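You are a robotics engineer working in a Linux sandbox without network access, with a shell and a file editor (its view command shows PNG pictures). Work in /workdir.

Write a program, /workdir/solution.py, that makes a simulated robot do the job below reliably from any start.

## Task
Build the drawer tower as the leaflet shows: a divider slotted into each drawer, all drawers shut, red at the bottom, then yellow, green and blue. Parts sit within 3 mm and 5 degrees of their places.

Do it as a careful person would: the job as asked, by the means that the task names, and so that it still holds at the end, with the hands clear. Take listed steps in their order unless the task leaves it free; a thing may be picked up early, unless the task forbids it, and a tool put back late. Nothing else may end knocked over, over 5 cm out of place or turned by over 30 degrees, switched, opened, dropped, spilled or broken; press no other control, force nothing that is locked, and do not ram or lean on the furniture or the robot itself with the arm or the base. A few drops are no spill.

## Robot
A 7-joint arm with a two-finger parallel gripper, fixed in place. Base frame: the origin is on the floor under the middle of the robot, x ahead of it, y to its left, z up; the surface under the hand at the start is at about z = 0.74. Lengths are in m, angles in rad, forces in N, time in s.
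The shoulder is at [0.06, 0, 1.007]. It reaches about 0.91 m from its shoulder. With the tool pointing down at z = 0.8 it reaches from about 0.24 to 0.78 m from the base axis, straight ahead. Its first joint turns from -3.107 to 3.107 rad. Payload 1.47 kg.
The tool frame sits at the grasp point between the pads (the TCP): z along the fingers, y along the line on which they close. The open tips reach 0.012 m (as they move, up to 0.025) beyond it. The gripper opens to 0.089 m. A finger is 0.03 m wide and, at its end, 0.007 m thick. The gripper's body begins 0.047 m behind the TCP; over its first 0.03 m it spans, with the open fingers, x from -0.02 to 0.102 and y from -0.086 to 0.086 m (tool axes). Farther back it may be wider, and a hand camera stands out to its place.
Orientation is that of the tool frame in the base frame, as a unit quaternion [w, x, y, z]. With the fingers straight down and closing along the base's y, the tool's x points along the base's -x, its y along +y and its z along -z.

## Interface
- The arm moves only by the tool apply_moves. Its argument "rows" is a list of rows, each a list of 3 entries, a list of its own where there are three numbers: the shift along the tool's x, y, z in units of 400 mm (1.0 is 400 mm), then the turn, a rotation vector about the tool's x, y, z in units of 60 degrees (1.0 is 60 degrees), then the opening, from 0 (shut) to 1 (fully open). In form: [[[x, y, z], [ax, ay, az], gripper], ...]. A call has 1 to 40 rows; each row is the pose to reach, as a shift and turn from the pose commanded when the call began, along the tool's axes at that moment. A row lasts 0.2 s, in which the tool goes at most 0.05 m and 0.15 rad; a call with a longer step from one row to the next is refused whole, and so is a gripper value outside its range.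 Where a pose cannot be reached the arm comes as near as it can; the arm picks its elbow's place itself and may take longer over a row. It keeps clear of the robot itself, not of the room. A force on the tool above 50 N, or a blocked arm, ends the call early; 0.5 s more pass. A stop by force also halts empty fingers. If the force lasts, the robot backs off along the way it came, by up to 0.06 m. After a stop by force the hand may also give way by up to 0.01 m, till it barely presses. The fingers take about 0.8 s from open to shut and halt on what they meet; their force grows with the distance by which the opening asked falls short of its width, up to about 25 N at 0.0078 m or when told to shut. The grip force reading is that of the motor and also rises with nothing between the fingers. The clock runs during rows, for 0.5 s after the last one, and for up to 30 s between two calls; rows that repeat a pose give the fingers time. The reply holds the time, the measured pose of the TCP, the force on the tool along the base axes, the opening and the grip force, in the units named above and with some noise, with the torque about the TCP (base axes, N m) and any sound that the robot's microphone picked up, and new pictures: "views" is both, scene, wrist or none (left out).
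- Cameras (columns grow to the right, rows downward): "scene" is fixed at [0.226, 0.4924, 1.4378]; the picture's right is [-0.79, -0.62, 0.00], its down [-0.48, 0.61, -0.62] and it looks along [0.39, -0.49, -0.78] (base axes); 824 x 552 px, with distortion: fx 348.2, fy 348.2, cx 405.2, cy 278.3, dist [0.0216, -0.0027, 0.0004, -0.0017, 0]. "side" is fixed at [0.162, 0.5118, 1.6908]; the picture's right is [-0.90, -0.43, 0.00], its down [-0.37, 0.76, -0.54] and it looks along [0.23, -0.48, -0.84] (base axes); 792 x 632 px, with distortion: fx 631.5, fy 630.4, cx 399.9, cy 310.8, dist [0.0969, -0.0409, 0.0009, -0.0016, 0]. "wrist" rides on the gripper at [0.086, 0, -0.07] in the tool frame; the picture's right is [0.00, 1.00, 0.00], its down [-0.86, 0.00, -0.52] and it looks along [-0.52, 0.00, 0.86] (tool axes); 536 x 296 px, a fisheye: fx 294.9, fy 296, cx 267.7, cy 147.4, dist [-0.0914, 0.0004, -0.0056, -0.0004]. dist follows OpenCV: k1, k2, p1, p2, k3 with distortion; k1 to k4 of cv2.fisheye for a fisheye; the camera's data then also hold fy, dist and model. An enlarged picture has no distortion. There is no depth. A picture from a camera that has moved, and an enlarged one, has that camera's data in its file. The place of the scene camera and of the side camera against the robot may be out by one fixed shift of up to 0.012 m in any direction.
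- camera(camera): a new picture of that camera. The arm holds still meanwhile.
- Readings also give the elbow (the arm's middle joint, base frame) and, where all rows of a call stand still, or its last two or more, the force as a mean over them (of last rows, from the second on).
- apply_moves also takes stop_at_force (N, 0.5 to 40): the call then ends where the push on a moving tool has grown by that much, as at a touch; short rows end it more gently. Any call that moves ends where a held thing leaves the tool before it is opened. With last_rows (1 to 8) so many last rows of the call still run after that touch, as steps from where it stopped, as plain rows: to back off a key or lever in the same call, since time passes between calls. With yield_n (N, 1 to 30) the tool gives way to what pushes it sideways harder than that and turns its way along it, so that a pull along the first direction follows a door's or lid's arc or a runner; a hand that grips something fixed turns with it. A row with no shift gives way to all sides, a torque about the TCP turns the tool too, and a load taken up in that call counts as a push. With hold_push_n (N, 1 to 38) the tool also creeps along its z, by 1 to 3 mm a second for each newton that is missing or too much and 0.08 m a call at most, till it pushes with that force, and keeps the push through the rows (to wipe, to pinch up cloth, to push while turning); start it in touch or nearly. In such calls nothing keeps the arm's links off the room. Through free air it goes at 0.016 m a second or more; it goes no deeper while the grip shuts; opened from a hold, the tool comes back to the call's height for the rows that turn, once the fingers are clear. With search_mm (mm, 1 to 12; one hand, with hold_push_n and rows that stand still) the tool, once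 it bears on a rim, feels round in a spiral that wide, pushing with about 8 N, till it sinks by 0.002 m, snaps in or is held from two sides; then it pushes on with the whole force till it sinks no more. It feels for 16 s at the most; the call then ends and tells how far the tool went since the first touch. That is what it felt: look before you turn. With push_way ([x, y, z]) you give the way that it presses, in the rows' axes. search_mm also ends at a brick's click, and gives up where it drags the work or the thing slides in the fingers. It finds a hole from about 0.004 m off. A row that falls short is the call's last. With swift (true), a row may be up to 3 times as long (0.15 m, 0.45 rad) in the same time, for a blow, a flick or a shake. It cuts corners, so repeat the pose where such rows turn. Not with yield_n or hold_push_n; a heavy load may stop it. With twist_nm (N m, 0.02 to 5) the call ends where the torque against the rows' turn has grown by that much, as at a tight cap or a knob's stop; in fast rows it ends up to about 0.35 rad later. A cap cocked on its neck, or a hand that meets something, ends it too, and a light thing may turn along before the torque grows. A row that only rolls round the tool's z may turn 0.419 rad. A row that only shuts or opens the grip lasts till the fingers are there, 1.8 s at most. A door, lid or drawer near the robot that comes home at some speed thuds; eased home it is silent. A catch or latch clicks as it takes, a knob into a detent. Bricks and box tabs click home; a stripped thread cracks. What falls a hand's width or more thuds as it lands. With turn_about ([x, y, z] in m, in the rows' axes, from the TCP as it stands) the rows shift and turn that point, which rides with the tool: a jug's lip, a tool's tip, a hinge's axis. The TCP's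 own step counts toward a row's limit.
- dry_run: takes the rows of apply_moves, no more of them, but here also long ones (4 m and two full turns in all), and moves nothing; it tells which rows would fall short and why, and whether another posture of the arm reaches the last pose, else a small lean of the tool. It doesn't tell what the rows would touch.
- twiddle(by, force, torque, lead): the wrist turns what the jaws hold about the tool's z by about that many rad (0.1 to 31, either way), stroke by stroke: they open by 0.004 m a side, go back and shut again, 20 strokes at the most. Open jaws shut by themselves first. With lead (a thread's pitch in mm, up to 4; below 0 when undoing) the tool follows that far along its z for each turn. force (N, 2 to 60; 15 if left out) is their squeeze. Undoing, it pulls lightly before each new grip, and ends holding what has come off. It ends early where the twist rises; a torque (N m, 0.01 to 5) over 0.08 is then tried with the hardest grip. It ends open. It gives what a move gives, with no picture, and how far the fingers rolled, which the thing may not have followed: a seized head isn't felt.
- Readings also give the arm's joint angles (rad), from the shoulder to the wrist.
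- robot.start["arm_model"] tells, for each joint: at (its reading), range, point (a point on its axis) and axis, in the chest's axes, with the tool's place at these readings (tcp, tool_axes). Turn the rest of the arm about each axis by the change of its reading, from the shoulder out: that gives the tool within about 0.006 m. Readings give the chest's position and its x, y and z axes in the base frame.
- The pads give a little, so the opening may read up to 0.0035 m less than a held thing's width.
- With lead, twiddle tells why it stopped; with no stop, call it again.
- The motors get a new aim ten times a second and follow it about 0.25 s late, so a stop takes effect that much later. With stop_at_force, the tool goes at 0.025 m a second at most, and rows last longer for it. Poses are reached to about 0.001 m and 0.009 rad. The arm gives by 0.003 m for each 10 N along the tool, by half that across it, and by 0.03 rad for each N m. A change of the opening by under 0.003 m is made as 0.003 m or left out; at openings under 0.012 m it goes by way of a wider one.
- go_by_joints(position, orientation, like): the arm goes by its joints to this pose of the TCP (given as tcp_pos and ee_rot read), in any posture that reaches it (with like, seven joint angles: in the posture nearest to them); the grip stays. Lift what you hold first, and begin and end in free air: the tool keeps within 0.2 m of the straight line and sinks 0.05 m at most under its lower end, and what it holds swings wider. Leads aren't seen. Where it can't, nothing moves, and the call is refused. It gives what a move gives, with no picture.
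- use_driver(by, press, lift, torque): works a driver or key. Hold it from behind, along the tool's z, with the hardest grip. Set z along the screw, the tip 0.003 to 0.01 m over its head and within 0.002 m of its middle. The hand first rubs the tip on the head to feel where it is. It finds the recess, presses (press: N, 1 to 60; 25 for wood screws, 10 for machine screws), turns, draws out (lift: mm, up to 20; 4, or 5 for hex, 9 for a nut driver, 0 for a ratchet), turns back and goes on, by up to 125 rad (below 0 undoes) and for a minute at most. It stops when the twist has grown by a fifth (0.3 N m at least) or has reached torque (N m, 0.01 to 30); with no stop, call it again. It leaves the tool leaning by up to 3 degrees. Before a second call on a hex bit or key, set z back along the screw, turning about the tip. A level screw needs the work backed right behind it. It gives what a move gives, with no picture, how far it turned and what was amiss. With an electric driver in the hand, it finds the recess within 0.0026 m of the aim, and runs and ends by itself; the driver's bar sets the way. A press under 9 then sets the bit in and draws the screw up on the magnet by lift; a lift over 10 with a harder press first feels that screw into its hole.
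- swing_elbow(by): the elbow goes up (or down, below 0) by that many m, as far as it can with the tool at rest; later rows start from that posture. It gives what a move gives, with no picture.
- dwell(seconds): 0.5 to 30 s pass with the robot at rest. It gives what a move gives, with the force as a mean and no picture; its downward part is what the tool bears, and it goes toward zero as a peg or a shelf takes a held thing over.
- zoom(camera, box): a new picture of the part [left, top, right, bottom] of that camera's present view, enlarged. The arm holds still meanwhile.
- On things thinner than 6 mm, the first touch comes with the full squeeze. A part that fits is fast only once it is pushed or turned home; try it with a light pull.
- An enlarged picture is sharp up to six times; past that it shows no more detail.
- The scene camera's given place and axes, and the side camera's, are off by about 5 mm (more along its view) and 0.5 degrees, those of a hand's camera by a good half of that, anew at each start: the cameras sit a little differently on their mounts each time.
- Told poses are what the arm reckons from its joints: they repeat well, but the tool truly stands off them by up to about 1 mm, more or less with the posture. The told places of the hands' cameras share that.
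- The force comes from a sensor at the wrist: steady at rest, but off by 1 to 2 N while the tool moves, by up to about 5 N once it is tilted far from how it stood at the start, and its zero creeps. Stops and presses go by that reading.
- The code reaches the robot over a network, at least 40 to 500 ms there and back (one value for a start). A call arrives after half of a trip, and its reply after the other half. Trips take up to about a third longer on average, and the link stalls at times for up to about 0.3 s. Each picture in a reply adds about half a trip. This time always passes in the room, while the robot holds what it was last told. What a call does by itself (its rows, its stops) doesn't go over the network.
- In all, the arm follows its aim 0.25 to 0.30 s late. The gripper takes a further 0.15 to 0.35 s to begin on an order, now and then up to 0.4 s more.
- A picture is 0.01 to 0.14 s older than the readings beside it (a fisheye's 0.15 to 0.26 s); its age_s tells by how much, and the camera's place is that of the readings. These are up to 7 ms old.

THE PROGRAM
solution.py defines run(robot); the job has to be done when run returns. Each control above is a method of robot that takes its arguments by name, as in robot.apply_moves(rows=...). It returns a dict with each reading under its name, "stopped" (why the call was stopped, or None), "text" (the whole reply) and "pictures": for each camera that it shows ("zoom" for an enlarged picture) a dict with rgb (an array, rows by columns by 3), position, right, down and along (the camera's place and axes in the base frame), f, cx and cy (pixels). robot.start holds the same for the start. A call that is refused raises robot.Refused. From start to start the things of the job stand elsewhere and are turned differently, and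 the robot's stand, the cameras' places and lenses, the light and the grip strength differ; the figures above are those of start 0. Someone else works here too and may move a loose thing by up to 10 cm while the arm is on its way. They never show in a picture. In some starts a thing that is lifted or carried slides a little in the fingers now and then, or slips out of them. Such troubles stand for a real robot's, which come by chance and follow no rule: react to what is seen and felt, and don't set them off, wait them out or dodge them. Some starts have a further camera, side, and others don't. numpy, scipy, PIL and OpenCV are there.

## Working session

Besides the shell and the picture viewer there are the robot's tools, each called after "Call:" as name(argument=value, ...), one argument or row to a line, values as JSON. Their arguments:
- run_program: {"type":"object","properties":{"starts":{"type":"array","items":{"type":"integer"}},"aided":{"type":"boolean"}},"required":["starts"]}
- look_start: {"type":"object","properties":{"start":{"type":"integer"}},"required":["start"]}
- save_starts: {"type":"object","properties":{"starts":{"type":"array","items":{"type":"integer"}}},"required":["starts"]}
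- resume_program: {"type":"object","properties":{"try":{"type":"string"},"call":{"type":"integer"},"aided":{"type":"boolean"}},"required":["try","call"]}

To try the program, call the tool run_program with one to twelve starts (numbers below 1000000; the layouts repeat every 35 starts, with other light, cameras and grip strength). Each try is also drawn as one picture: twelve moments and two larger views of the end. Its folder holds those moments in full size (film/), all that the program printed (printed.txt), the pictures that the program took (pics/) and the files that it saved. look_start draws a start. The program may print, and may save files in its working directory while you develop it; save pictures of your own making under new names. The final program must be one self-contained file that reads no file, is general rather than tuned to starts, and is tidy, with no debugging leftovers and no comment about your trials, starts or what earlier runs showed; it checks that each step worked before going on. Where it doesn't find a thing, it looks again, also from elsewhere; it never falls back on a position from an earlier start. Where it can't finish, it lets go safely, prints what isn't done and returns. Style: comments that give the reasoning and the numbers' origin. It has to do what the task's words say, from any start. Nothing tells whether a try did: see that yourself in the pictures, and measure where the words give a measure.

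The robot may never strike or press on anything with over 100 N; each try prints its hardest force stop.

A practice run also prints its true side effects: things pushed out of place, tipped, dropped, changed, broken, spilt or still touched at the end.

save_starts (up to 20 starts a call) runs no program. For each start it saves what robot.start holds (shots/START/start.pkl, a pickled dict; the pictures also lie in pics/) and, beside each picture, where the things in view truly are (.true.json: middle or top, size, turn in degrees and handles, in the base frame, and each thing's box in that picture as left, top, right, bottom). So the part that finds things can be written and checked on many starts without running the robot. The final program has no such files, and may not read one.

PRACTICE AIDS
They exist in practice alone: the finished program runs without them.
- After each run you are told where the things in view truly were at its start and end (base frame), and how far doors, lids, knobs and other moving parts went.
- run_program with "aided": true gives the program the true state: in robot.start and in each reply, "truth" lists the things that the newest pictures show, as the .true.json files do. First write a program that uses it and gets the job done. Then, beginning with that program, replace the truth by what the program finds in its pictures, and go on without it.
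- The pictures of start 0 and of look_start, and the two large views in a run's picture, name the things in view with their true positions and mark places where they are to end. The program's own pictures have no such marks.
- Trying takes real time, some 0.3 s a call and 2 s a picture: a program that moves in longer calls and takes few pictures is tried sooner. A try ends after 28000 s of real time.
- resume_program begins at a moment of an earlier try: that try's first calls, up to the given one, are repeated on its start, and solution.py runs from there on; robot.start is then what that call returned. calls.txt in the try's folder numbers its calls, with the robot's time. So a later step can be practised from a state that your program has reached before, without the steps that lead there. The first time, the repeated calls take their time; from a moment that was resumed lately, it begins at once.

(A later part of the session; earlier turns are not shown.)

```bash
cd /workdir; cat dev/src/40_plan.py dev/src/45_rescue.py
```

```text
# ---------------------------------------------------------------- grips and plans

STAND_OFF = 0.03         # a carried part stays this far over what is under it, till it is measured
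CARRY = 0.047 + STAND_OFF                # the pegs of a loose frame are the highest things on the table
HOVER = 0.07             # height of the fingertips over a part's underside for the look before a pick
FINGER = 15              # half the width of a finger, in mm


class Grip:
    """A way to hold a part: T is the tool's pose in the part's frame, and width what the pads span."""

    def __init__(self, T, width, opening, cost=0.0, final=False):
        self.T, self.width, self.opening, self.cost, self.final = T, width, opening, cost, final

    @property
    def hover(self):
        return raised(self.T, HOVER - apply(self.T, hand_points(int(round(self.opening / MM)))[0])[:, 2].min())


def pinch(spot, yaw, lean, wall, cost, final=True):
    """A grip on a wall. spot is where the tips are over its middle (mm), with the camera towards yaw.

    wall holds its top, how deep the tips go, how low a corner of theirs may come, its thickness,
    and the opening that leaves room for errors of sight (all mm).
    """
    top, depth, floor, thickness, opening = wall
    z = max(top - depth, floor + FINGER * abs(np.sin(lean)))
    ahead = (top - z) * np.tan(lean) / 2            # centres the patch that the pads press on
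    tips = np.array([spot[0] + ahead * np.cos(yaw), spot[1] + ahead * np.sin(yaw), z]) * MM
    return Grip(downward(tips, yaw, lean) @ pose((0, 0, -tip_reach(thickness * MM))), thickness * MM, opening * MM,
                cost + lean ** 2 * (1.5 if lean < 0 else 1), final)


def knob_grip(lean, facing):
    """The knob is 17 mm long, so the fingers stay just 2 mm off the drawer's front (y = -61.7)."""
    inward = lean * facing
    z = max(7.5, 3 + FINGER * abs(np.sin(lean)))
    edge = max(FINGER * np.cos(lean), FINGER / np.cos(lean) - (35 - z) * np.tan(inward))
    y = -63.7 - edge - (24.5 - z) * np.tan(inward) / 2
    # With the camera over the drawer, both its ends and all four posts of the frame are in view.
    return pinch((0, y), facing * np.pi / 2, lean, (24.5, 17, 3, 23.8, 38), 0 if facing > 0 else 0.6)


def pinches(xs, ys, yaw, wall, cost, final=True, most_lean=0.9):
    """Grips at each of these spots on walls that run towards yaw, either way round and at any lean."""
    leans = [lean for lean in 0.15 * np.arange(-6, 7) if abs(lean) < most_lean + 0.01]
    return [pinch((x, y), yaw + turn, lean, wall, cost, final)
            for x, y, turn, lean in itertools.product(xs, ys, (0, np.pi), leans)]


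@lru_cache(None)
def grips(shape):
    """All the grips of a part. Those that are not final serve only to move it about on the table.

    The ones off the middle are for parts at the edge of the arm's reach.
    """
    along = np.pi / 2
    if shape is FRAME:
        wall, sides = (40, 22, 7, 2.8, 18), (-45.6, 45.6)
        return (pinches(sides, [0], along, wall, 0) + pinches([0], [57.6], 0, wall, 0.1)
                + pinches(sides, (-24, 24), along, wall, 0.3, False))
    if shape is DRAWER:
        wall = (33, 20, 6, 2.9, 18)
        return ([knob_grip(0.15 * k * facing, facing) for facing in (1, -1) for k in range(-2, 5)]
                + pinches((-33.85, 33.85), (-31, 28), along, wall, 0, False) + pinches([0], [53.1], 0, wall, 0.2, False))
    if shape is COVER:
        fin, rim = (28, 15, 12.5, 3.9, 18), (19, 7, 12, 2.7, 16)
        return (pinches([0], [0], along, fin, 0) + pinches([0], (-33, 33), along, fin, 0.3, False)
                + pinches((-23, 23), (-57.65, 57.65), 0, rim, 0.5, False))
    return pinches([0], [0], 0, (28, 14, 11, 2.4, 13), 0, most_lean=0.6)


def stops(part_T, grip, rise):
    """The tool's poses with the part at part_T: down, half way up, and up."""
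    return [part_T @ raised(grip.T, share * rise) for share in (0, 0.5, 1)]


def strain_of(poses):
    return max(Posture(T).strain for T in (poses[0], poses[-1]))


def roomy(poses, opening, things):
    return all(clearance(T, opening, things) > -0.1 * MM for T in poses)


def cheapest(options, check):
    """The first of the (cost, option) pairs, by cost, that passes a costly check."""
    for cost, option in sorted((pair for pair in options if pair[0] < np.inf), key=lambda pair: pair[0]):
        if check(*option):
            return cost, option
    return np.inf, None


class Goal:
    """Where a part belongs: on which base, and at which poses it is lowered into that."""

    def __init__(self, name, base):
        self.name, self.base, self.out = name, base, 0
        # The offset of its place from the base's origin; how far above that the base begins
        # (pegs, posts or walls); and by how much it may miss in x and y and still go in.
        if name == 'divider':
            self.shape, offset, mouth, play = DIVIDER, (0, 0.6, 3), 30, (0.8, 1.2)
        elif name.endswith('drawer'):
            # Lowered 10 mm out, a drawer has to pass between the two front posts only.
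            self.shape, offset, mouth, play, self.out = DRAWER, (0, 0, 3), 37, (0.7, 0), 10 * MM
        else:
            self.shape = FRAME if name == 'frame' else COVER
            offset, mouth, play = (0, 0, 12 if base.shape is PLATE else 40), 7, (1.3, 1.3)
        self.offset, self.mouth, self.play = pose(np.array(offset) * MM), mouth * MM, np.array(play) * MM
        self.rise = self.mouth + STAND_OFF

    @property
    def home(self):
        return self.base.T @ self.offset

    @property
    def seats(self):
        T = self.home @ pose((0, -self.out, 0))
        return [T, T @ flat(0, 0, 0, np.pi)] if self.shape.two_way else [T]

    def met_by(self, T):
        """Whether a part at T is in its place; sight may be a millimetre out on the 3 mm asked for."""
        return alike(self.shape, self.home, T, 2.4 * MM, 0.05)

    def options(self):
        """The cost of each way to hold the part at the tower, with its grip and seat."""
        return [(grip.cost + strain_of(stops(seat, grip, self.rise)), (grip, seat))
                for grip in grips(self.shape) if grip.final for seat in self.seats]

    def best(self, things):
        return cheapest(self.options(), lambda grip, seat: roomy(stops(seat, grip, self.rise), grip.opening, things))


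def plan_direct(T, goal, things):
    """The best way to take a part from T to its goal in one go: cost, (grip, seat)."""
    options = [(cost + strain_of(stops(T, grip, CARRY)), (grip, seat)) for cost, (grip, seat) in goal.options()]
    return cheapest(options, lambda grip, seat: roomy(
        stops(T, grip, CARRY) + stops(seat, grip, goal.rise), grip.opening, things))


def usable_grips(part, things):
    """The grips by which a part can be lifted from where it is, as (cost, grip), the best first."""
    options = sorted(((grip.cost + strain_of(stops(part.T, grip, CARRY)), grip) for grip in grips(part.shape)),
                     key=lambda pair: pair[0])
    return ((cost, grip) for cost, grip in options
            if cost < np.inf and roomy(stops(part.T, grip, CARRY), grip.opening, things))


def ground_under(things):
    """A polygon that is surely table: it spans the inner halves of the parts that stand there."""
    points = np.vstack([apply(thing.T, (thing.shape.hull + thing.shape.middle) / 2) for thing in things])
    return cv2.convexHull(np.float32(points[:, :2]))[:, 0]


def parking_places(shape, ground, things):
    """Poses for a part, upright on the ground (a polygon known to be table), that look free of things."""
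    low, high = ground.min(0), ground.max(0)
    for x, y in itertools.product(np.arange(low[0], high[0], 0.025), np.arange(low[1], high[1], 0.025)):
        middle = np.array([[x, y, TABLE + 5 * MM]])
        if (cv2.pointPolygonTest(ground, (float(x), float(y)), False) >= 0
                and 0.3 < norm(middle[0, :2] - SHOULDER[:2]) < 0.72
                and room_for(middle, np.full(1, shape.size[:2].min() / 2), things) > 0.015):
            for yaw in np.arange(0, 2 * np.pi, np.pi / 6):
                yield flat(x, y, TABLE, yaw) @ pose(-shape.middle * [1, 1, 0])


def can_park(shape, grip, place, things, room):
    poses, points = stops(place, grip, CARRY), apply(place, shape.surface)
    return (room_for(points, np.zeros(len(points)), things) > room
            and strain_of(poses) < np.inf and roomy(poses, grip.opening, things))


def plan_parking(part, holds, things, keep_out, ground, goal=None):
    """A free place for a part, and one of the holds (cost, grip) that gets it there: cost, (grip, place).

    With a goal, the part has to be easy to take on from there.
    """
    if goal is not None:
        least, way = goal.best(things)
        if way is None:
            return np.inf, None
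    options = []
    for place in parking_places(part.shape, ground, things + keep_out):
        distance, angle = gap(part.T, place)
        cost = distance + 0.05 * angle + (0 if goal is None else Posture(place @ way[0].T).strain)
        options += [(cost + own + Posture(place @ grip.T).strain, (grip, place))
                    for own, grip in holds if cost < np.inf]

    def works(grip, place):
        points = apply(place, part.shape.surface)
        return (room_for(points, np.zeros(len(points)), keep_out) > 0.015
                and can_park(part.shape, grip, place, things, 0.015)
                and (goal is None or plan_direct(place, goal, things)[0] < least + 0.4))

    return cheapest(options, works)


# ---------------------------------------------------------------- plans for a fallen divider

# A divider on its face, in a frame that lies on the table under its middle, x towards its lower edge.
LYING = pose((14 * MM, 0, 1.2 * MM), np.array([[0, 0, -1], [-1, 0, 0], [0, 1, 0]]))

# To stand it up, the fingers take its ends with their lowest corners, 7 mm from its upper edge, and
# swing over by a quarter turn. They lean by 1 rad at first, so that the camera stays off the table
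# at the end; their other corners are then 5 mm over it.
END_GRIP = Grip(inv(LYING) @ downward((-7 * MM, 0, 0), 0, 1.0) @ pose((FINGER * MM, 0, -tip_reach(63.2 * MM))),
                63.2 * MM, 70 * MM)


def swing(lying):
    """The divider's poses on the way from its face at that pose to its lower edge, 10 mm in the air."""
    edge = pose((14 * MM, 0, 0))
    return [raised(lying @ edge @ pose(turn=(0, angle, 0)) @ inv(edge) @ LYING, 0.01)
            for angle in np.linspace(0, np.pi / 2, 17)]


def can_stand_up(lying, things):
    """The cost of standing up a divider that lies at that pose; inf if there is no way."""
    poses = [T @ END_GRIP.T for T in swing(lying)[::4]]
    strain = max(Posture(T).strain for T in poses)
    poses += [raised(poses[0], -6 * MM), raised(poses[-1], -9 * MM), raised(poses[0], 0.04), raised(poses[-1], 0.04)]
    return strain if strain < np.inf and roomy(poses, END_GRIP.opening, things) else np.inf


def lying_poses(T):
    """The two poses on the table, one for each long edge, that a divider at T is nearest to."""
    yaw, middle = yaw_of(T) + np.pi / 2, apply(T, DIVIDER.middle)
    return [flat(*middle[:2], TABLE, yaw + turn) for turn in (0, np.pi)]


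def snatches(T, things):
    """Ways to seize a divider that lies anyhow at T, as (cost, grip), with the fingers about upright.

    The pads close along one of its axes that is nearly level, and go as deep as there is room.
    """
    middle = apply(T, DIVIDER.middle)
    others = [thing for thing in things if norm(thing.middle - middle) < thing.shape.radius + 0.3]
    for axis in [axis for axis in range(3) if abs(T[2, axis]) < 0.42]:
        sides = apply(T, DIVIDER.points[np.abs(DIVIDER.points - DIVIDER.middle)[:, axis] > DIVIDER.size[axis] / 2 - 1e-6])
        for turn, aside, lean, roll in itertools.product((-1, 1), (0, 12, -12, 24, -24), (0, 0.35), (0, 0.15, -0.15)):
            yaw = np.arctan2(T[1, axis], T[0, axis]) + turn * np.pi / 2
            tips = downward(middle, yaw, lean) @ pose((aside * MM, 0, 0), (roll, 0, 0))
            if Posture(tips).strain == np.inf:
                continue
            local = apply(inv(tips), sides)
            local = local[np.abs(local[:, 0]) < FINGER * MM]
            if len(local) < 20:
                continue
            width = np.ptp(local[:, 1])
            opening, centre = width + 7 * MM, local[:, 1].min() + width / 2
            for depth in np.arange(8, -12, -1.5) * MM + local[:, 2].mean():
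                tool = tips @ pose((0, centre, depth - tip_reach(opening)))
                # The tips may come right down to what it lies on; the rest of the way is felt.
                covered = local[local[:, 2] < depth + 2.5 * MM, 1] - centre
                share = min(np.count_nonzero(covered > 0), np.count_nonzero(covered < 0))
                if share < 20:
                    break
                if roomy([tool, raised(tool, 0.02), raised(tool, CARRY)], opening, others):
                    cost = (Posture(tool).strain + lean + 2 * abs(roll) + abs(aside) / 50 + abs(T[2, axis])
                            + 12 / share + 3 * width)
                    yield cost, Grip(inv(T) @ raised(tool, -3.5 * MM), width, opening)
                    break


def plan_laying(T, grip, things, ground):
    """Where to let go of a divider, seized at T, so that it can be stood up: the tool's pose."""
    own = lying_poses(T)[0]
    options = []
    for place in parking_places(PLATE, ground, things):
        tool = place @ inv(own) @ T @ grip.T
        options.append((gap(own, place)[0] + Posture(tool).strain + 2 * Posture(swing(place)[0] @ END_GRIP.T).strain,
                        (place, tool)))

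    def works(place, tool):
        # It will not land just there, so the neighbouring poses must do as well.
        return roomy([tool], grip.opening, things) and all(
            can_stand_up(place @ flat(*near), things) < 0.5
            for near in ((0.012, 0.008, 0, 0.12), (-0.012, -0.008, 0, -0.12), (0.012, -0.008, 0, 0), (-0.012, 0.008, 0, 0)))

    way = cheapest(options, works)[1]
    return way and way[1]
```

```bash
cd /workdir; sed -n 1,330p dev/src/50_job.py
```

```text
# ---------------------------------------------------------------- the job

STEPS = [name for colour in ('red', 'yellow', 'green', 'blue')
         for name in ('frame', colour + ' drawer', 'divider')] + ['cover']


def survey_stations(turn):
    """Poses that show the whole table; turn sets them aside, for a look from elsewhere.

    The way goes out along an arc with the camera looking straight down (it is set 0.54 rad to the
    fingers), twice raising its eye to the leaflet, and back along an inner arc for what the fingers hid.
    """
    outer = [(0.45, 1.2, 0, 0, 0.9) if abs(azimuth) == 0.2 else (0.51, 1.14, 0, 0, 0.54) for azimuth in OUTER_ARC]
    inner = [(0.37, 1.06, spin, 0, 0.25) for spin in (0.6, 0, -0.6)]
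    return [from_polar(azimuth + turn, *rest) for azimuth, rest in zip((*OUTER_ARC, 0.7, 0, -0.7), outer + inner)]


OUTER_ARC = (-0.8, -0.4, -0.2, 0, 0.2, 0.4, 0.8)

# The room that the hand needs round the tower, most of it in front; no part is parked there.
TOWER_YARD = Solid([[-85, 85, -135, 85, 0, 50]])

# Where to try next, in steps of a goal's play, when a part lands on an edge instead of going in.
NUDGES = [(0, 0), (0, 0), (1, 0), (-1, 0), (0, 1), (2, 0), (-2, 0), (0, -1),
          (1, 1), (-1, 1), (3, 0), (-3, 0), (1, -1), (-1, -1)]

SURE = 0.33              # a close fit matches by 0.45 to 0.9 on the part, and by under 0.3 off it
NARROW = 0.013           # an opening at which the fingers hide little
PATIENCE = 7             # setbacks in a row, without a part built in, before the job is given up


class Job:
    def __init__(self, robot):
        self.arm = Arm(robot)
        self.leaflet = None
        self.tower = []                  # the plate, and the parts built onto it
        self.loose = []                  # the other parts, and the dividers' block
        self.slots = BLOCK_SLOTS         # the slots that still hold a divider
        self.ground = None               # a polygon that is known to be table
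        self.load = None                 # the part in the hand, posed in the tool frame
        self.grip = None                 # how it was taken
        self.origin = None               # and from where
        self.lost = []                   # parts that have to be searched for, posed as last known
        self.setbacks = 0

    # -- what is where

    def things(self, *but):
        return [thing for thing in [self.leaflet, *self.tower, *self.loose] if thing and thing not in but]

    @property
    def to_do(self):
        return STEPS[max(0, len(self.tower) - 1):]

    @property
    def block(self):
        return next((thing for thing in self.loose if thing.name == 'block'), None)

    @property
    def strays(self):
        """The loose parts that a survey would miss."""
        return [thing for thing in self.loose if thing.shape is DIVIDER or not thing.standing]

    def goal(self):
        name = self.to_do[0]
        bases = (DRAWER,) if name == 'divider' else (FRAME, PLATE)
        return Goal(name, [thing for thing in self.tower if thing.shape in bases][-1])

    def wanted(self, found=()):
        """The names and shapes of what has to be about besides the tower and the things found."""
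        shapes = {'frame': FRAME, 'cover': COVER}
        wanted = ([(name, shapes.get(name, DRAWER)) for name in self.to_do if name != 'divider']
                  + [('block', block_with(self.slots))] + ([] if self.tower else [('plate', PLATE)]))
        for thing in found:
            if (thing.name, thing.shape) in wanted:
                wanted.remove((thing.name, thing.shape))
        return wanted

    def sweep(self, stations, points=None):
        views = []
        for T in stations:
            if find_route(self.arm.aim, T, self.arm.opening, self.things()):
                self.travel(T)
                views.append(self.arm.look(points))
        if not views:
            raise Trouble('the arm has no way to a place from which to look')
        return views

    def first_survey(self):
        """Finds the leaflet and the parts, and calibrates the hand camera on them."""
        arm, stations = self.arm, survey_stations(0.07 * self.setbacks)
        arm.grip(FULL_OPENING)
        arm.rise(max(0, 1.12 - arm.aim[2, 3]))
        arm.unwind(stations[0])
        views = self.sweep(stations)
        self.leaflet = find_leaflet(views)
        self.loose = find_parts(views, self.wanted(), [self.leaflet])
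        arm.mount_error = calibrate(views, self.loose, arm.mount_error)

        # Close views from all sides settle the camera's place for the distance it will work at.
        part = min(self.loose, key=lambda thing: norm(thing.middle[:2] - [0.48, 0]))
        close = self.sweep(stations_round(part.middle, 0.12, self.things()))
        self.loose = find_parts(views, self.wanted(), [self.leaflet], self.loose)
        arm.mount_error = calibrate(views + close, self.loose, arm.mount_error)
        self.ground = ground_under(self.loose)
        if self.wanted(self.loose):
            self.survey()

    def survey(self):
        """Looks over the whole table again, since something is not where it was."""
        self.arm.grip(FULL_OPENING)
        if len(self.tower) == 1:
            self.loose.append(self.tower.pop())
        views, before, block = [], self.loose, self.block
        fallen = self.strays
        for turn in (0.1, -0.15):
            views += self.sweep(survey_stations(turn * (-1) ** int(self.setbacks)))
            self.find_tower(views, fallen)
            self.loose = fallen + find_parts(views, self.wanted(fallen), [self.leaflet, *self.tower, *fallen], before)
            if not self.wanted(self.loose):
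                break
        # From afar its empty slots look like dividers, so the block is taken not to have been turned round.
        if block and self.block and gap(block.T, self.block.T)[1] > np.pi / 2:
            self.block.T = self.block.T @ flat(0, 0, 0, np.pi)

    def find_tower(self, views, fallen):
        """Follows the tower, by its top frame, should it have been pushed aside."""
        frames = [thing for thing in self.tower if thing.shape is FRAME]
        if not frames:
            return
        top = frames[-1]

        def fit_at(T):
            others = [Thing('', thing.shape, T @ inv(top.T) @ thing.T) for thing in self.tower if thing is not top]
            return Fit(FRAME, T, views, on_level(6 * MM, 0.07), others + fallen)

        fit = fit_at(top.T)
        if fit.match < SURE:
            places = rim_places(views, FRAME, 6, free_cells([]), pose((0, 0, top.T[2, 3] - TABLE)),
                                yaw_of(top.T) + np.radians(np.arange(-60, 61, 4)))
            fit = max((fit_at(T) for T in places if gap(T, top.T)[0] < 0.12), key=lambda f: f.match, default=fit)
        if fit.match > SURE and gap(fit.T, top.T)[0] > 2 * MM:
            push = fit.T @ inv(top.T)
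            for thing in self.tower:
                thing.T = push @ thing.T

    def search(self, part):
        """Looks closely for a part that has fallen, which may even have landed in its place."""
        self.arm.grip(FULL_OPENING)
        goal, things = self.goal(), self.things()
        for way in (0, 1, 1j, -1, -1j):
            spot = part.middle[:2] + 0.13 * np.array([way.real, way.imag])
            tops = [thing.middle[2] for thing in self.things(self.leaflet) if norm(thing.middle[:2] - spot) < 0.09]
            spot = np.r_[spot, np.mean([TABLE + 0.01, max(tops, default=TABLE)])]
            stations = stations_round(spot, 0.18 + spot[2] - TABLE, things)
            if len(stations) < 3:
                continue
            views = self.sweep(stations, spot + 0.1 * np.vstack([np.eye(3), -np.eye(3)] * 2))
            T = find_fallen(views, part, spot, [part.T, self.origin, goal.home], things)
            if T is not None:
                self.lost.remove(part)
                if part.name == goal.name and goal.met_by(T):
                    self.tower.append(Thing(part.name, part.shape, goal.home))
                else:
                    self.loose.append(Thing(part.name, part.shape, T))
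                return

    def choose_front(self):
        """The plate is the same either way round; the front goes where drawers are easiest to put in."""
        plate = next((thing for thing in self.loose if thing.name == 'plate'), None)
        if plate is None:
            raise Trouble('the foot plate is not to be seen')
        self.loose.remove(plate)

        def trouble_with(T):
            goals = [Goal('drawer', Thing('frame', FRAME, raised(T, z * MM))) for z in (12, 132)]
            return (sum(goal.best([self.leaflet])[0] for goal in goals)
                    + 0.3 * min(1, goals[0].best(self.things())[0]))

        plate.T = min((plate.T, plate.T @ flat(0, 0, 0, np.pi)), key=trouble_with)
        self.tower = [plate]

    # -- moving about

    def travel(self, T):
        route = find_route(self.arm.aim, T, self.arm.opening, self.things(), self.load)
        if route is None:
            raise Trouble('no clear way for the arm')
        self.arm.go(route)

    def look_at(self, *things):
        return self.arm.look(np.vstack([apply(thing.T, thing.shape.points) for thing in things]))

    def holds(self):
        return self.load is not None and abs(self.arm.width - self.grip.width) < 1.5 * MM

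    def held(self):
        """The part in the hand, posed in the base frame."""
        return Thing(self.load.name, self.load.shape, self.arm.tool @ self.load.T)

    def tool_for(self, T):
        """The tool's pose that puts the part in the hand at T."""
        return T @ inv(self.load.T)

    def measure_load(self):
        """Measures the part in the hand anew. Gives the view, or None if it did not show the part.

        The pads fix the part across themselves; along them it may have slid or turned. A little
        play across them is allowed for the camera's own errors, which the base shares.
        """
        if not self.holds():
            raise Trouble(f'the {self.load.name} is no longer between the fingers')
        view, tool, shape = self.look_at(self.held()), self.arm.tool, self.load.shape
        slid = self.load.T @ self.grip.T
        start = tool @ pose(slid[:3, 3] * [1, 0, 1], turn_of(slid) * [0, 1, 0]) @ inv(self.grip.T)
        along = np.cross(tool[:3, 1], start[:3, 2])
        axes = np.c_[along, tool[:3, 1], np.cross(along, tool[:3, 1])]
        lever = apply(start, shape.middle) - apply(tool, 0.014 * UP)

        def fit_from(T, slide):
            return Fit(shape, T, [view], freedoms([slide, MM, slide], [0, 20 * slide, 0.006], axes, lever), self.things())

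        # A divider is seen edge on, which does not show a slide; that has to be felt.
        fit = fit_from(start, 0 if shape is DIVIDER else 2 * MM)
        if shape is DIVIDER and fit.seen < 0.1:
            return view
        for slide in () if shape is DIVIDER else (8 * MM, 16 * MM, 8 * MM):
            far = fit_from(fit.T, slide)
            if far.match > fit.match + 0.03:
                fit = fit_from(far.T, 2 * MM)
            elif fit.match > SURE:
                break
        if fit.match < SURE:
            return None
        self.load.T = inv(tool) @ fit.T
        return view

    # -- picking and putting down

    def candidates(self, name):
        """The parts of that name, each with the other things that are in its way."""
        parts = [(part, self.things(part)) for part in self.loose if part.name == name]
        if name == 'divider' and self.block and not parts:
            for y in self.slots:
                rest = Thing('block', block_with(tuple(slot for slot in self.slots if slot != y)), self.block.T)
                parts.append((Thing(name, DIVIDER, rest.T @ pose((0, y * MM, 4 * MM))), self.things(self.block) + [rest]))
        return parts

    def pick(self, part, grip):
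        """Lifts a part. Gives False if a close look shows it the other way round than thought."""
        arm = self.arm
        seen = part if part in self.loose else self.block
        within = inv(seen.T) @ part.T
        arm.grip(grip.opening)
        self.travel(part.T @ grip.hover)
        # The height is left a little free here as at the tower, so that the camera's errors cancel.
        basis = freedoms([4 * MM, 4 * MM, 1.5 * MM], [0, 0, 0.04]) if seen.standing else any_way(4 * MM, 0.04)
        if seen.shape is DIVIDER:
            basis = freedoms([MM, 3 * MM, 0], [0, 0, 0.04], seen.T[:3, :3])
        start = levelled(seen.T, TABLE) if seen.standing else seen.T
        fit = either_way(seen.shape, start, [self.look_at(seen)], basis, self.things(seen))
        if fit.match < SURE:
            raise Trouble(f'the {seen.name} is not where it was')
        seen.T = fit.T
        if gap(fit.T, start)[1] > 1:
            return False
        part.T = seen.T @ within
        arm.line(part.T @ grip.hover)
        if not arm.feel(part.T @ grip.T, 5):
            raise Trouble(f'the fingers met something on their way to the {part.name}')
        arm.grip(0)
        self.load, self.grip, self.origin = Thing(part.name, part.shape, inv(arm.tool) @ part.T), grip, part.T
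        self.load.T[1, 3] = inv(grip.T)[1, 3]          # closing has centred it between the pads
        if seen is part:
            self.loose.remove(part)
        if not self.holds() or (seen is part and self.measure_load() is None):
            self.let_go()
            raise Trouble(f'the fingers did not close on the {part.name}')
        if seen is not part:
            self.slots = tuple(y for y in self.slots if abs(y * MM - within[1, 3]) > MM)
            seen.shape = block_with(self.slots)
        down, clear, up = (part.T @ raised(grip.T, height) for height in (0, 0.012, CARRY))
        arm.go(straight(down, clear, 0.004) + straight(clear, up, 0.015))
        self.measure_load()
        return True

    def let_go(self):
        self.arm.grip(self.grip.opening)
        self.load = None
        self.arm.rise(0.045)

    def park(self, place):
        """Stands the part in the hand on the table."""
        self.travel(self.tool_for(raised(place, CARRY)))
        # A part that cannot be measured may hang lower than thought, and so touch down early.
        slack = 4 * MM if self.measure_load() else 0.025
        self.arm.line(self.tool_for(raised(place, CARRY)))
        self.arm.feel(self.tool_for(raised(place, -MM)), 3)
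        self.measure_load()
        part = self.held()
        if part.middle[2] - part.shape.middle[2] > TABLE + slack:
            self.loose.append(Thing('obstacle', FRAME, place))
            raise Trouble(f'something stands where the {part.name} was to be put down')
        self.loose.append(Thing(part.name, part.shape, levelled(part.T, TABLE)))
        self.let_go()

    def put_down(self):
        """Parks the part in the hand near where it came from, as it now lies in the fingers."""
        grip = Grip(inv(self.load.T), self.grip.width, self.grip.opening)
        place = levelled(self.origin, TABLE)
        if not can_park(self.load.shape, grip, place, self.things(), 2 * MM):
            way = plan_parking(Thing('', self.load.shape, place), [(0, grip)], self.things(), [], self.ground)[1]
            place = place if way is None else way[1]
        self.park(place)

    def shift(self, part, goal=None, away_from=None):
        """Moves a part to a free place, from which it is easy to take to its goal if it has one."""
        things = self.things(part)
        keep_out = [Thing('', TOWER_YARD, thing.T) for thing in (self.tower[0], away_from)] if away_from else []
        holds = list(itertools.islice(usable_grips(part, things), 5))
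        way = plan_parking(part, holds, things, keep_out, self.ground, goal)[1]
        if way is not None and self.pick(part, way[0]):
            self.park(way[1])
        return way is not None

    def fetch(self, goal):
        """Gets the next part into the hand, by way of the table where need be; gives its seat."""
        for _ in range(6):
            plans = []
```

```bash
cd /workdir; sed -n 330,600p dev/src/50_job.py; cat dev/hook.py dev/scen_div.py
```

```text
            plans = []
            for part, things in self.candidates(goal.name):
                cost, way = plan_direct(part.T, goal, things)
                # Parts near the tower go first, which makes room there.
                plans.append((cost + 2 * norm(part.middle - apply(self.tower[0].T, np.array([0, -0.1, 0]))),
                              cost, part, way))
            if not plans:
                raise Trouble(f'no {goal.name} is to be seen')
            _, cost, part, way = min(plans, key=lambda plan: plan[0])
            least, ideal = goal.best([self.leaflet, *self.tower])
            if ideal is None:
                break
            if cost > least + 0.55 and part.shape is not DIVIDER and self.shift(part, goal):
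                continue
            if way is not None:
                seat = self.sight(goal, *way)
                if self.pick(part, way[0]):
                    return seat
            elif not self.make_room(part, goal, *ideal):
                break
        raise Trouble(f'no way to take the {goal.name} to the tower')

    def make_room(self, part, goal, grip, seat):
        """Moves aside a loose part that is in the hand's way, at the tower or at this part."""
        needs = [(stops(seat, grip, goal.rise), grip)]
        needs += [(stops(part.T, hold, CARRY), hold)
                  for _, hold in itertools.islice(usable_grips(part, [self.leaflet, *self.tower]), 3)]
        return any(self.shift(other, away_from=part)
                   for poses, hold in needs for other in list(self.loose)
                   if other not in (part, self.block) and not roomy(poses, hold.opening, [other]))

    # -- building in

    def sight(self, goal, grip, seat):
        """Measures the base before a part in the hand hides it, and gives the seat as it then is.

        The hand is turned as it will be with the part, so the camera's errors cancel.
        """
        base, T = goal.base, raised(seat @ grip.T, goal.rise)
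        ahead = np.cross(T[:3, 1], UP)
        centred = pose(0.7 * ahead * ((base.middle - T[:3, 3]) @ ahead)) @ T
        self.arm.grip(NARROW)
        self.travel(centred if Posture(centred).strain < np.inf and roomy([centred], NARROW, self.things()) else T)
        fit = Fit(base.shape, base.T, [self.look_at(base)], freedoms([3 * MM, 3 * MM, 1.5 * MM], [0, 0, 0.02]),
                  self.things(base))
        if fit.match < SURE:
            raise Trouble(f'the {base.name} is not where it was')
        seat, base.T = fit.T @ inv(base.T) @ seat, fit.T
        return seat

    def check(self, goal):
        """Measures the part in the hand, and makes sure of what can be seen of the base under it."""
        view, base = self.measure_load(), goal.base
        if view is None:
            raise Trouble(f'the {goal.name} does not look as it should in the fingers')
        fit = Fit(base.shape, base.T, [view], on_level(3 * MM, 0.02), self.things(base) + [self.held()])
        if fit.seen > 0.09 and fit.match < SURE:
            raise Trouble(f'the {base.name} is no longer where it was')

    def height_over(self, seat):
        return (self.held().middle - apply(seat, self.load.shape.middle))[2]

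    def lower(self, goal, seat):
        """Lowers the part by touch, trying a little aside whenever it lands on an edge."""
        arm = self.arm
        poses = [self.tool_for(raised(seat, height)) for height in (0, goal.rise)]
        if strain_of(poses) == np.inf or clearance(poses[0], self.grip.opening, self.things()) < -2 * MM:
            raise Trouble(f'the {goal.name} has slid too far in the fingers')
        arm.line(poses[1])
        # How far over its seat a part may seem to be when it is down; a divider's height is hard to see.
        slack = 12 * MM if goal.shape is DIVIDER else 2.5 * MM
        for nudge in NUDGES:
            aimed = pose(goal.base.T[:3, :2] @ (goal.play * nudge)) @ seat
            arm.feel(self.tool_for(raised(aimed, goal.mouth + 7 * MM)), 3)
            self.check(goal)
            arm.settle(self.tool_for(raised(aimed, goal.mouth + 4 * MM)))
            touched = not arm.feel(self.tool_for(raised(aimed, -4 * MM)), 3)
            if 1.5 * MM < self.height_over(seat) < 0.65 * goal.mouth:
                # It has gone in, but rubs on the tapers that centre it.
                touched = not arm.feel(raised(arm.aim, -self.height_over(seat) - 4 * MM), 7)
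            self.check(goal)
            if not touched:
                raise Trouble(f'there is nothing under the {goal.name}')
            if self.height_over(seat) < slack:
                return aimed
            if goal.shape is DIVIDER:
                self.load.T = inv(arm.tool) @ raised(self.held().T, min(0, goal.mouth - self.height_over(seat)))
            arm.line(raised(arm.aim, goal.mouth + 7 * MM - min(self.height_over(seat), goal.mouth)))
        raise Trouble(f'the {goal.name} does not go into its place')

    def shut(self, goal, lowered):
        """Slides the drawer in, swinging its back end aside if that meets a post.

        It is steered home by sight, since a push that could be felt would shift the light tower.
        """
        arm = self.arm
        lifted = raised(lowered, self.height_over(lowered) + 0.6 * MM)
        for swing in (0, 0, 1, -1, 2, -2, 3, -3):
            start = lifted @ pose((0, -44 * MM, 0), (0, 0, 0.005 * swing)) @ pose((0, 44 * MM, 0))
            arm.settle(self.tool_for(start))
            still_open = goal.out
            for _ in range(3):
                free = arm.feel(pose(goal.home[:3, 1] * still_open) @ arm.aim, 2)
                self.check(goal)
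                still_open = -(inv(goal.home) @ self.held().T)[1, 3]
                if still_open < (0.7 * MM if free else 1.5 * MM):
                    return
                if not free:
                    break
        raise Trouble(f'the {goal.name} does not shut')

    def build_in(self, goal, seat):
        if goal.shape in (FRAME, COVER):
            # The pegs have half a millimetre of play, which must not add up from tier to tier.
            drift = (self.tower[0].middle - goal.base.middle) * [1, 1, 0]
            seat = pose(np.clip(drift, -0.4 * MM, 0.4 * MM)) @ seat
        self.travel(self.tool_for(raised(seat, goal.rise)))
        self.check(goal)
        lowered = self.lower(goal, seat)
        if goal.out:
            self.shut(goal, lowered)
        self.lost.append(self.held())
        self.let_go()
        part = Thing(goal.name, goal.shape, goal.home)
        fit = Fit(part.shape, part.T, [self.look_at(part)], any_way(2 * MM, 0.03), self.things())
        if fit.match < SURE or not goal.met_by(fit.T):
            raise Trouble(f'the {goal.name} does not sit in its place')
        self.tower.append(part)
        self.lost.pop()

    # -- putting right what has fallen

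    def reach_down(self, part, grip):
        """Closes the fingers on a fallen divider, with their tips on whatever it lies on."""
        arm, at = self.arm, part.T @ grip.T
        arm.grip(grip.opening)
        self.travel(raised(at, 0.04))
        fit = Fit(DIVIDER, part.T, [self.look_at(part)], on_level(2 * MM, 0.02), self.things(part))
        if fit.seen > 0.2 and fit.match < SURE:
            raise Trouble('the fallen divider is not where it was')
        at = fit.T @ grip.T
        arm.line(raised(at, 0.04))
        # The tips move forward as they close, so that much is left to them once they have touched.
        advance = at[:3, 2] * (tip_reach(grip.width) - tip_reach(grip.opening))
        if not arm.feel(pose(-advance) @ raised(at, -2 * MM), 2):
            if arm.aim[2, 3] > at[2, 3] + 6 * MM:
                raise Trouble('the fingers met something on their way to the fallen divider')
            arm.follow([raised(arm.aim, max(0, -advance[2] - 0.4 * MM))])
        arm.grip(0)
        self.loose.remove(part)
        self.lost.append(part)
        if abs(arm.width - grip.width) > 5 * MM + (grip.width if grip.width < 0.02 else 0) or arm.width < 1.5 * MM:
            arm.grip(grip.opening)
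            raise Trouble('the fingers did not close on the fallen divider')
        self.grip = Grip(inv(fit.T) @ arm.tool, arm.width, grip.opening)
        self.load = Thing('divider', DIVIDER, inv(self.grip.T))
        self.lost.remove(part)

    def set_down(self):
        """Lowers the part in the hand till it touches, and lets go; where it ends has to be seen."""
        self.arm.feel(raised(self.arm.aim, TABLE - 2 * MM - apply(self.held().T, self.load.shape.hull)[:, 2].min()), 1.5)
        self.lost.append(self.held())
        self.let_go()

    def right_divider(self, part):
        """Brings a fallen divider one step nearer to standing on the table."""
        things = self.things(part)
        lying = min(lying_poses(part.T), key=lambda T: can_stand_up(T, things))
        if alike(DIVIDER, part.T, lying @ LYING, 2.5 * MM, 0.08) and can_stand_up(lying, things) < np.inf:
            part.T = lying @ LYING
            self.reach_down(part, END_GRIP)
            start = self.held().T @ inv(LYING)
            self.arm.go([self.tool_for(T) for T in straight(start @ LYING, swing(start)[0], 0.004) + swing(start)])
            self.arm.settle(self.arm.aim)
        else:
            for _, grip in sorted(snatches(part.T, things), key=lambda pair: pair[0])[:4]:
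                tool = plan_laying(part.T, grip, things, self.ground)
                if tool is not None:
                    break
            else:
                raise Trouble('no way to take the fallen divider')
            self.reach_down(part, grip)
            self.arm.rise(CARRY)
            self.travel(raised(tool, TABLE + CARRY - apply(part.T, DIVIDER.hull)[:, 2].min()))
        self.set_down()
        self.search(self.lost[-1])

    def rescue(self, part):
        if part.shape is DIVIDER:
            self.right_divider(part)
        elif not self.shift(part, away_from=self.tower[0]):
            raise Trouble(f'no way to take the fallen {part.name}')

    def in_need(self, part):
        """Whether a stray part has to be put right before the building goes on."""
        if part.shape is not DIVIDER:
            return True
        return tilt_of(part.T) > 0.15 or not any(grip.final for _, grip in usable_grips(part, self.things(part)))

    # -- the whole

    def free_hand(self):
        """Gets the hand empty and clear after a setback."""
        if self.load and not self.holds():
            self.lost.append(self.held())
            self.load = None
        if self.load is None:
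            self.arm.grip(max(self.arm.width, NARROW))
        self.arm.rise(0.06)
        if self.load:
            self.put_down()

    def regroup(self):
        """After a setback, finds out anew where everything is."""
        self.free_hand()
        for part in self.strays:
            self.loose.remove(part)
            self.lost.append(part)
        for part in list(self.lost):
            self.search(part)
        if self.to_do:
            self.survey()
        self.lost = [part for part in self.lost if part.shape is DIVIDER or (part.name, part.shape) in self.wanted(self.loose)]

    def build(self):
        upset = False
        while self.to_do and self.setbacks < PATIENCE:
            try:
                if self.ground is None:
                    self.first_survey()
                elif upset:
                    self.regroup()
                elif not self.tower:
                    self.choose_front()
                elif any(map(self.in_need, self.strays)):
                    self.setbacks += 0.5
                    self.rescue(next(filter(self.in_need, self.strays)))
                elif self.lost:
                    raise Trouble(f'the fallen {self.lost[0].name} is not to be seen')
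                else:
                    goal = self.goal()
                    self.build_in(goal, self.fetch(goal))
                    self.setbacks = 0
                upset = False
            except Trouble as trouble:
                print(f'Setback: {trouble}.')
                self.setbacks, upset = self.setbacks + 1, True

    def finish(self):
        """Leaves the hand empty and clear of everything."""
        with suppress(Trouble):
            self.free_hand()
        with suppress(Trouble):
            if self.load:
                self.set_down()
        with suppress(Trouble):
            self.travel(from_polar(0, 0.37, 1.1))
        print('Not built in: ' + ', '.join(self.to_do) + '.' if self.to_do else 'The tower is built.')


def run(robot):
    job = Job(robot)
    job.build()
    job.finish()


# ======== DEV HOOK ========
import pickle as _pk, time as _tm, traceback as _tb, sys as _sys
np.set_printoptions(suppress=True, linewidth=200, precision=1)
_L = dict(f=None, views=[], n=0, calls=0, job=None)
def _log(*a):
    print(*a, file=_L['f'], flush=True)
def _d(A, B):
    D = inv(A) @ B
    return np.r_[D[:3, 3], turn_of(D)] * 1e3
_print = print
def print(*a, **k):
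    if 'file' in k: return _print(*a, **k)
    _log('PRINT', *a)
    if _L.get('echo'): _print(*a)
_follow = Arm.follow
def _f(self, poses, **o):
    T = poses[-1]; ok = _follow(self, poses, **o); r = self.reading
    _log(f"  t={r['clock']:.0f} {_sys._getframe(1).f_code.co_name}/{_sys._getframe(2).f_code.co_name} n={len(poses)} z={r['tcp_pos'][2]:.4f} err", np.r_[self.tool[:3,3]-T[:3,3], turn_of(self.tool@inv(T))]*1e3, 'F', r['ft_force'], 'w', r['grip_width'], 'j3 %.2f j6 %.2f j7 %.2f'%tuple(r['joint angles'][i] for i in (2,5,6)), (r['stopped'] or '')[:90], r.get('sound') or '')
    return ok
Arm.follow = _f
_call = Arm.call
def _c(self, control, **k):
    T = self.tool; r = _call(self, control, **k)
    if control == 'swing_elbow': _log(f"  t={r['clock']:.0f} swing j3 {self.reading['joint angles'][2]:.2f} -> {r['joint angles'][2]:.2f}", (np.array(r['tcp_pos'])-T[:3,3])*1e3, r['stopped'] or '')
    return r
Arm.call = _c
_look = Arm.look
def _lk(self, points=None):
    v = _look(self, points); v.id = _L['n']; _L['n'] += 1; v.fits = []; j = _L['job']
    v.rec = dict(id=v.id, jpg=cv2.imencode('.png', v.rgb)[1], f=v.f, centre=v.centre, told=v.told, tool=v.tool, width=self.width, M=self.mount_error, fits=v.fits,
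                 things=[(t.name, t.shape.boxes, t.T.copy()) for t in j.things()], load=j.load and (j.load.name, j.load.T.copy()), by=_sys._getframe(2).f_code.co_name)
    _L['views'].append(v.rec); return v
Arm.look = _lk
_fit = Fit.__init__
def _ft(self, shape, T, views, basis, *a, **k):
    _fit(self, shape, T, views, basis, *a, **k); fr = _sys._getframe(1); st = []
    while fr: st.append(fr.f_code.co_name); fr = fr.f_back
    if not {'find_parts', 'calibrate', 'find_leaflet', 'find_fallen'} & set(st):
        nm = {id(FRAME): 'frame', id(DRAWER): 'drawer', id(DIVIDER): 'divider', id(COVER): 'cover', id(PLATE): 'plate'}.get(id(shape), 'block')
        _log(f"    fit v{[v.id for v in views]} {[s for s in st if s[0]!='<' and s not in ('either_way','fit_from','fit_at')][0]} {nm} m={self.match:.2f} seen={self.seen:.2f} f={views[-1].f:.0f} d", _d(T, self.T))
        for v in views: v.fits.append((nm, shape.boxes, T, self.T, self.match))
Fit.__init__ = _ft
def _wrap(name):
    fn = getattr(Job, name)
    def w(self, *a, **k):
        _log('>', name, *[getattr(x, 'name', '') for x in a], *[('grip', x.T[:3,3]*1e3, round(float(x.cost),2)) for x in a if isinstance(x, Grip)], f'cpu {_tm.process_time():.0f}')
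        r = fn(self, *a, **k)
        if 'survey' in name: _log('  M', _d(np.eye(4), self.arm.mount_error), [(t.name, np.round(t.middle[:2]*1e3,1).tolist(), round(float(np.degrees(yaw_of(t.T))),1)) for t in self.things()])
        return r
    setattr(Job, name, w)
for _n in ('first_survey', 'survey', 'sight', 'pick', 'park', 'build_in', 'regroup', 'search', 'put_down', 'right_divider', 'reach_down', 'set_down', 'drag', 'make_room', 'shift'):
    if hasattr(Job, _n): _wrap(_n)
_init = Job.__init__
def _i(self, robot): _L['job'] = self; _init(self, robot)
Job.__init__ = _i
_run = run
def run(robot):
    _L.update(f=open('log.txt', 'w'), views=[], n=0)
    try: _run(robot)
    except Exception: _log(_tb.format_exc()); _print(_tb.format_exc()[-600:])
    finally:
        _pk.dump(_L['views'], open('views.pkl', 'wb')); j = _L['job']; _log('END', len(j.tower), 'clock', j.arm.reading['clock'], f'cpu {_tm.process_time():.0f}')

# ======== SCENARIO: drop dividers and stand them up ========
def _scenario(job):
    job.first_survey(); job.choose_front()
    dice = np.random.default_rng(int(abs(job.tower[0].T[0, 3]) * 1e3) + SEED)
    job.goal = lambda: Goal('frame', job.tower[0])
    for k in range(DROPS):
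        try:
            cands = [(next(usable_grips(p, th), (np.inf, None)), p) for p, th in job.candidates('divider')]
            (c, grip), part = min(cands, key=lambda x: x[0][0])
            job.pick(part, grip)
            kind = KINDS[k % len(KINDS)]
            if kind == 'table':
                ps = list(parking_places(FRAME, job.ground, job.things())); xy = ps[dice.integers(len(ps))][:2, 3]
            else:
                ts = [t for t in job.things() if kind in t.name and norm(t.middle[:2] - SHOULDER[:2]) < 0.68]; xy = ts[dice.integers(len(ts))].middle[:2] + dice.uniform(-1, 1, 2) * (0.035 if kind == 'block' else 0.028)
            az = np.arctan2(xy[1], xy[0] - .06)
            job.travel(downward((*xy, TABLE + CARRY + 0.038), az + dice.uniform(-2, 2), dice.uniform(-.15, .15)) @ pose(turn=(dice.uniform(-.08, .08), 0, 0)))
            job.arm.grip(0.013); job.lost.append(job.held()); job.load = None
            _log('DROP', k, kind, xy * 1e3); job.setbacks = 0; job.arm.rise(0.05); job.search(job.lost[-1]); upset = False; n = 0
            while n < 7:
                try:
                    if upset: job.regroup(); upset = False
                    if not job.tower: job.choose_front()
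                    if job.lost: raise Trouble('lost')
                    if not any(map(job.in_need, job.strays)): break
                    n += 1; job.rescue(next(filter(job.in_need, job.strays)))
                except Trouble as e:
                    print('Setback', e); upset = True; n += 1
            _log('RESULT', k, kind, 'moves', n, 'OK' if n < 7 else 'FAILED')
            if n >= 7:
                for p in job.strays: p.name = 'junk'; p.shape = Shape(DIVIDER.boxes, [28])
                job.lost = []; type(job).strays = property(lambda s: [t for t in s.loose if t.shape is DIVIDER]); 
                if not job.tower: job.choose_front()
        except Trouble as e:
            _log('SCENARIO TROUBLE', e); job.regroup()
            if not job.tower: job.choose_front()
def _run(robot): _scenario(Job(robot))
```

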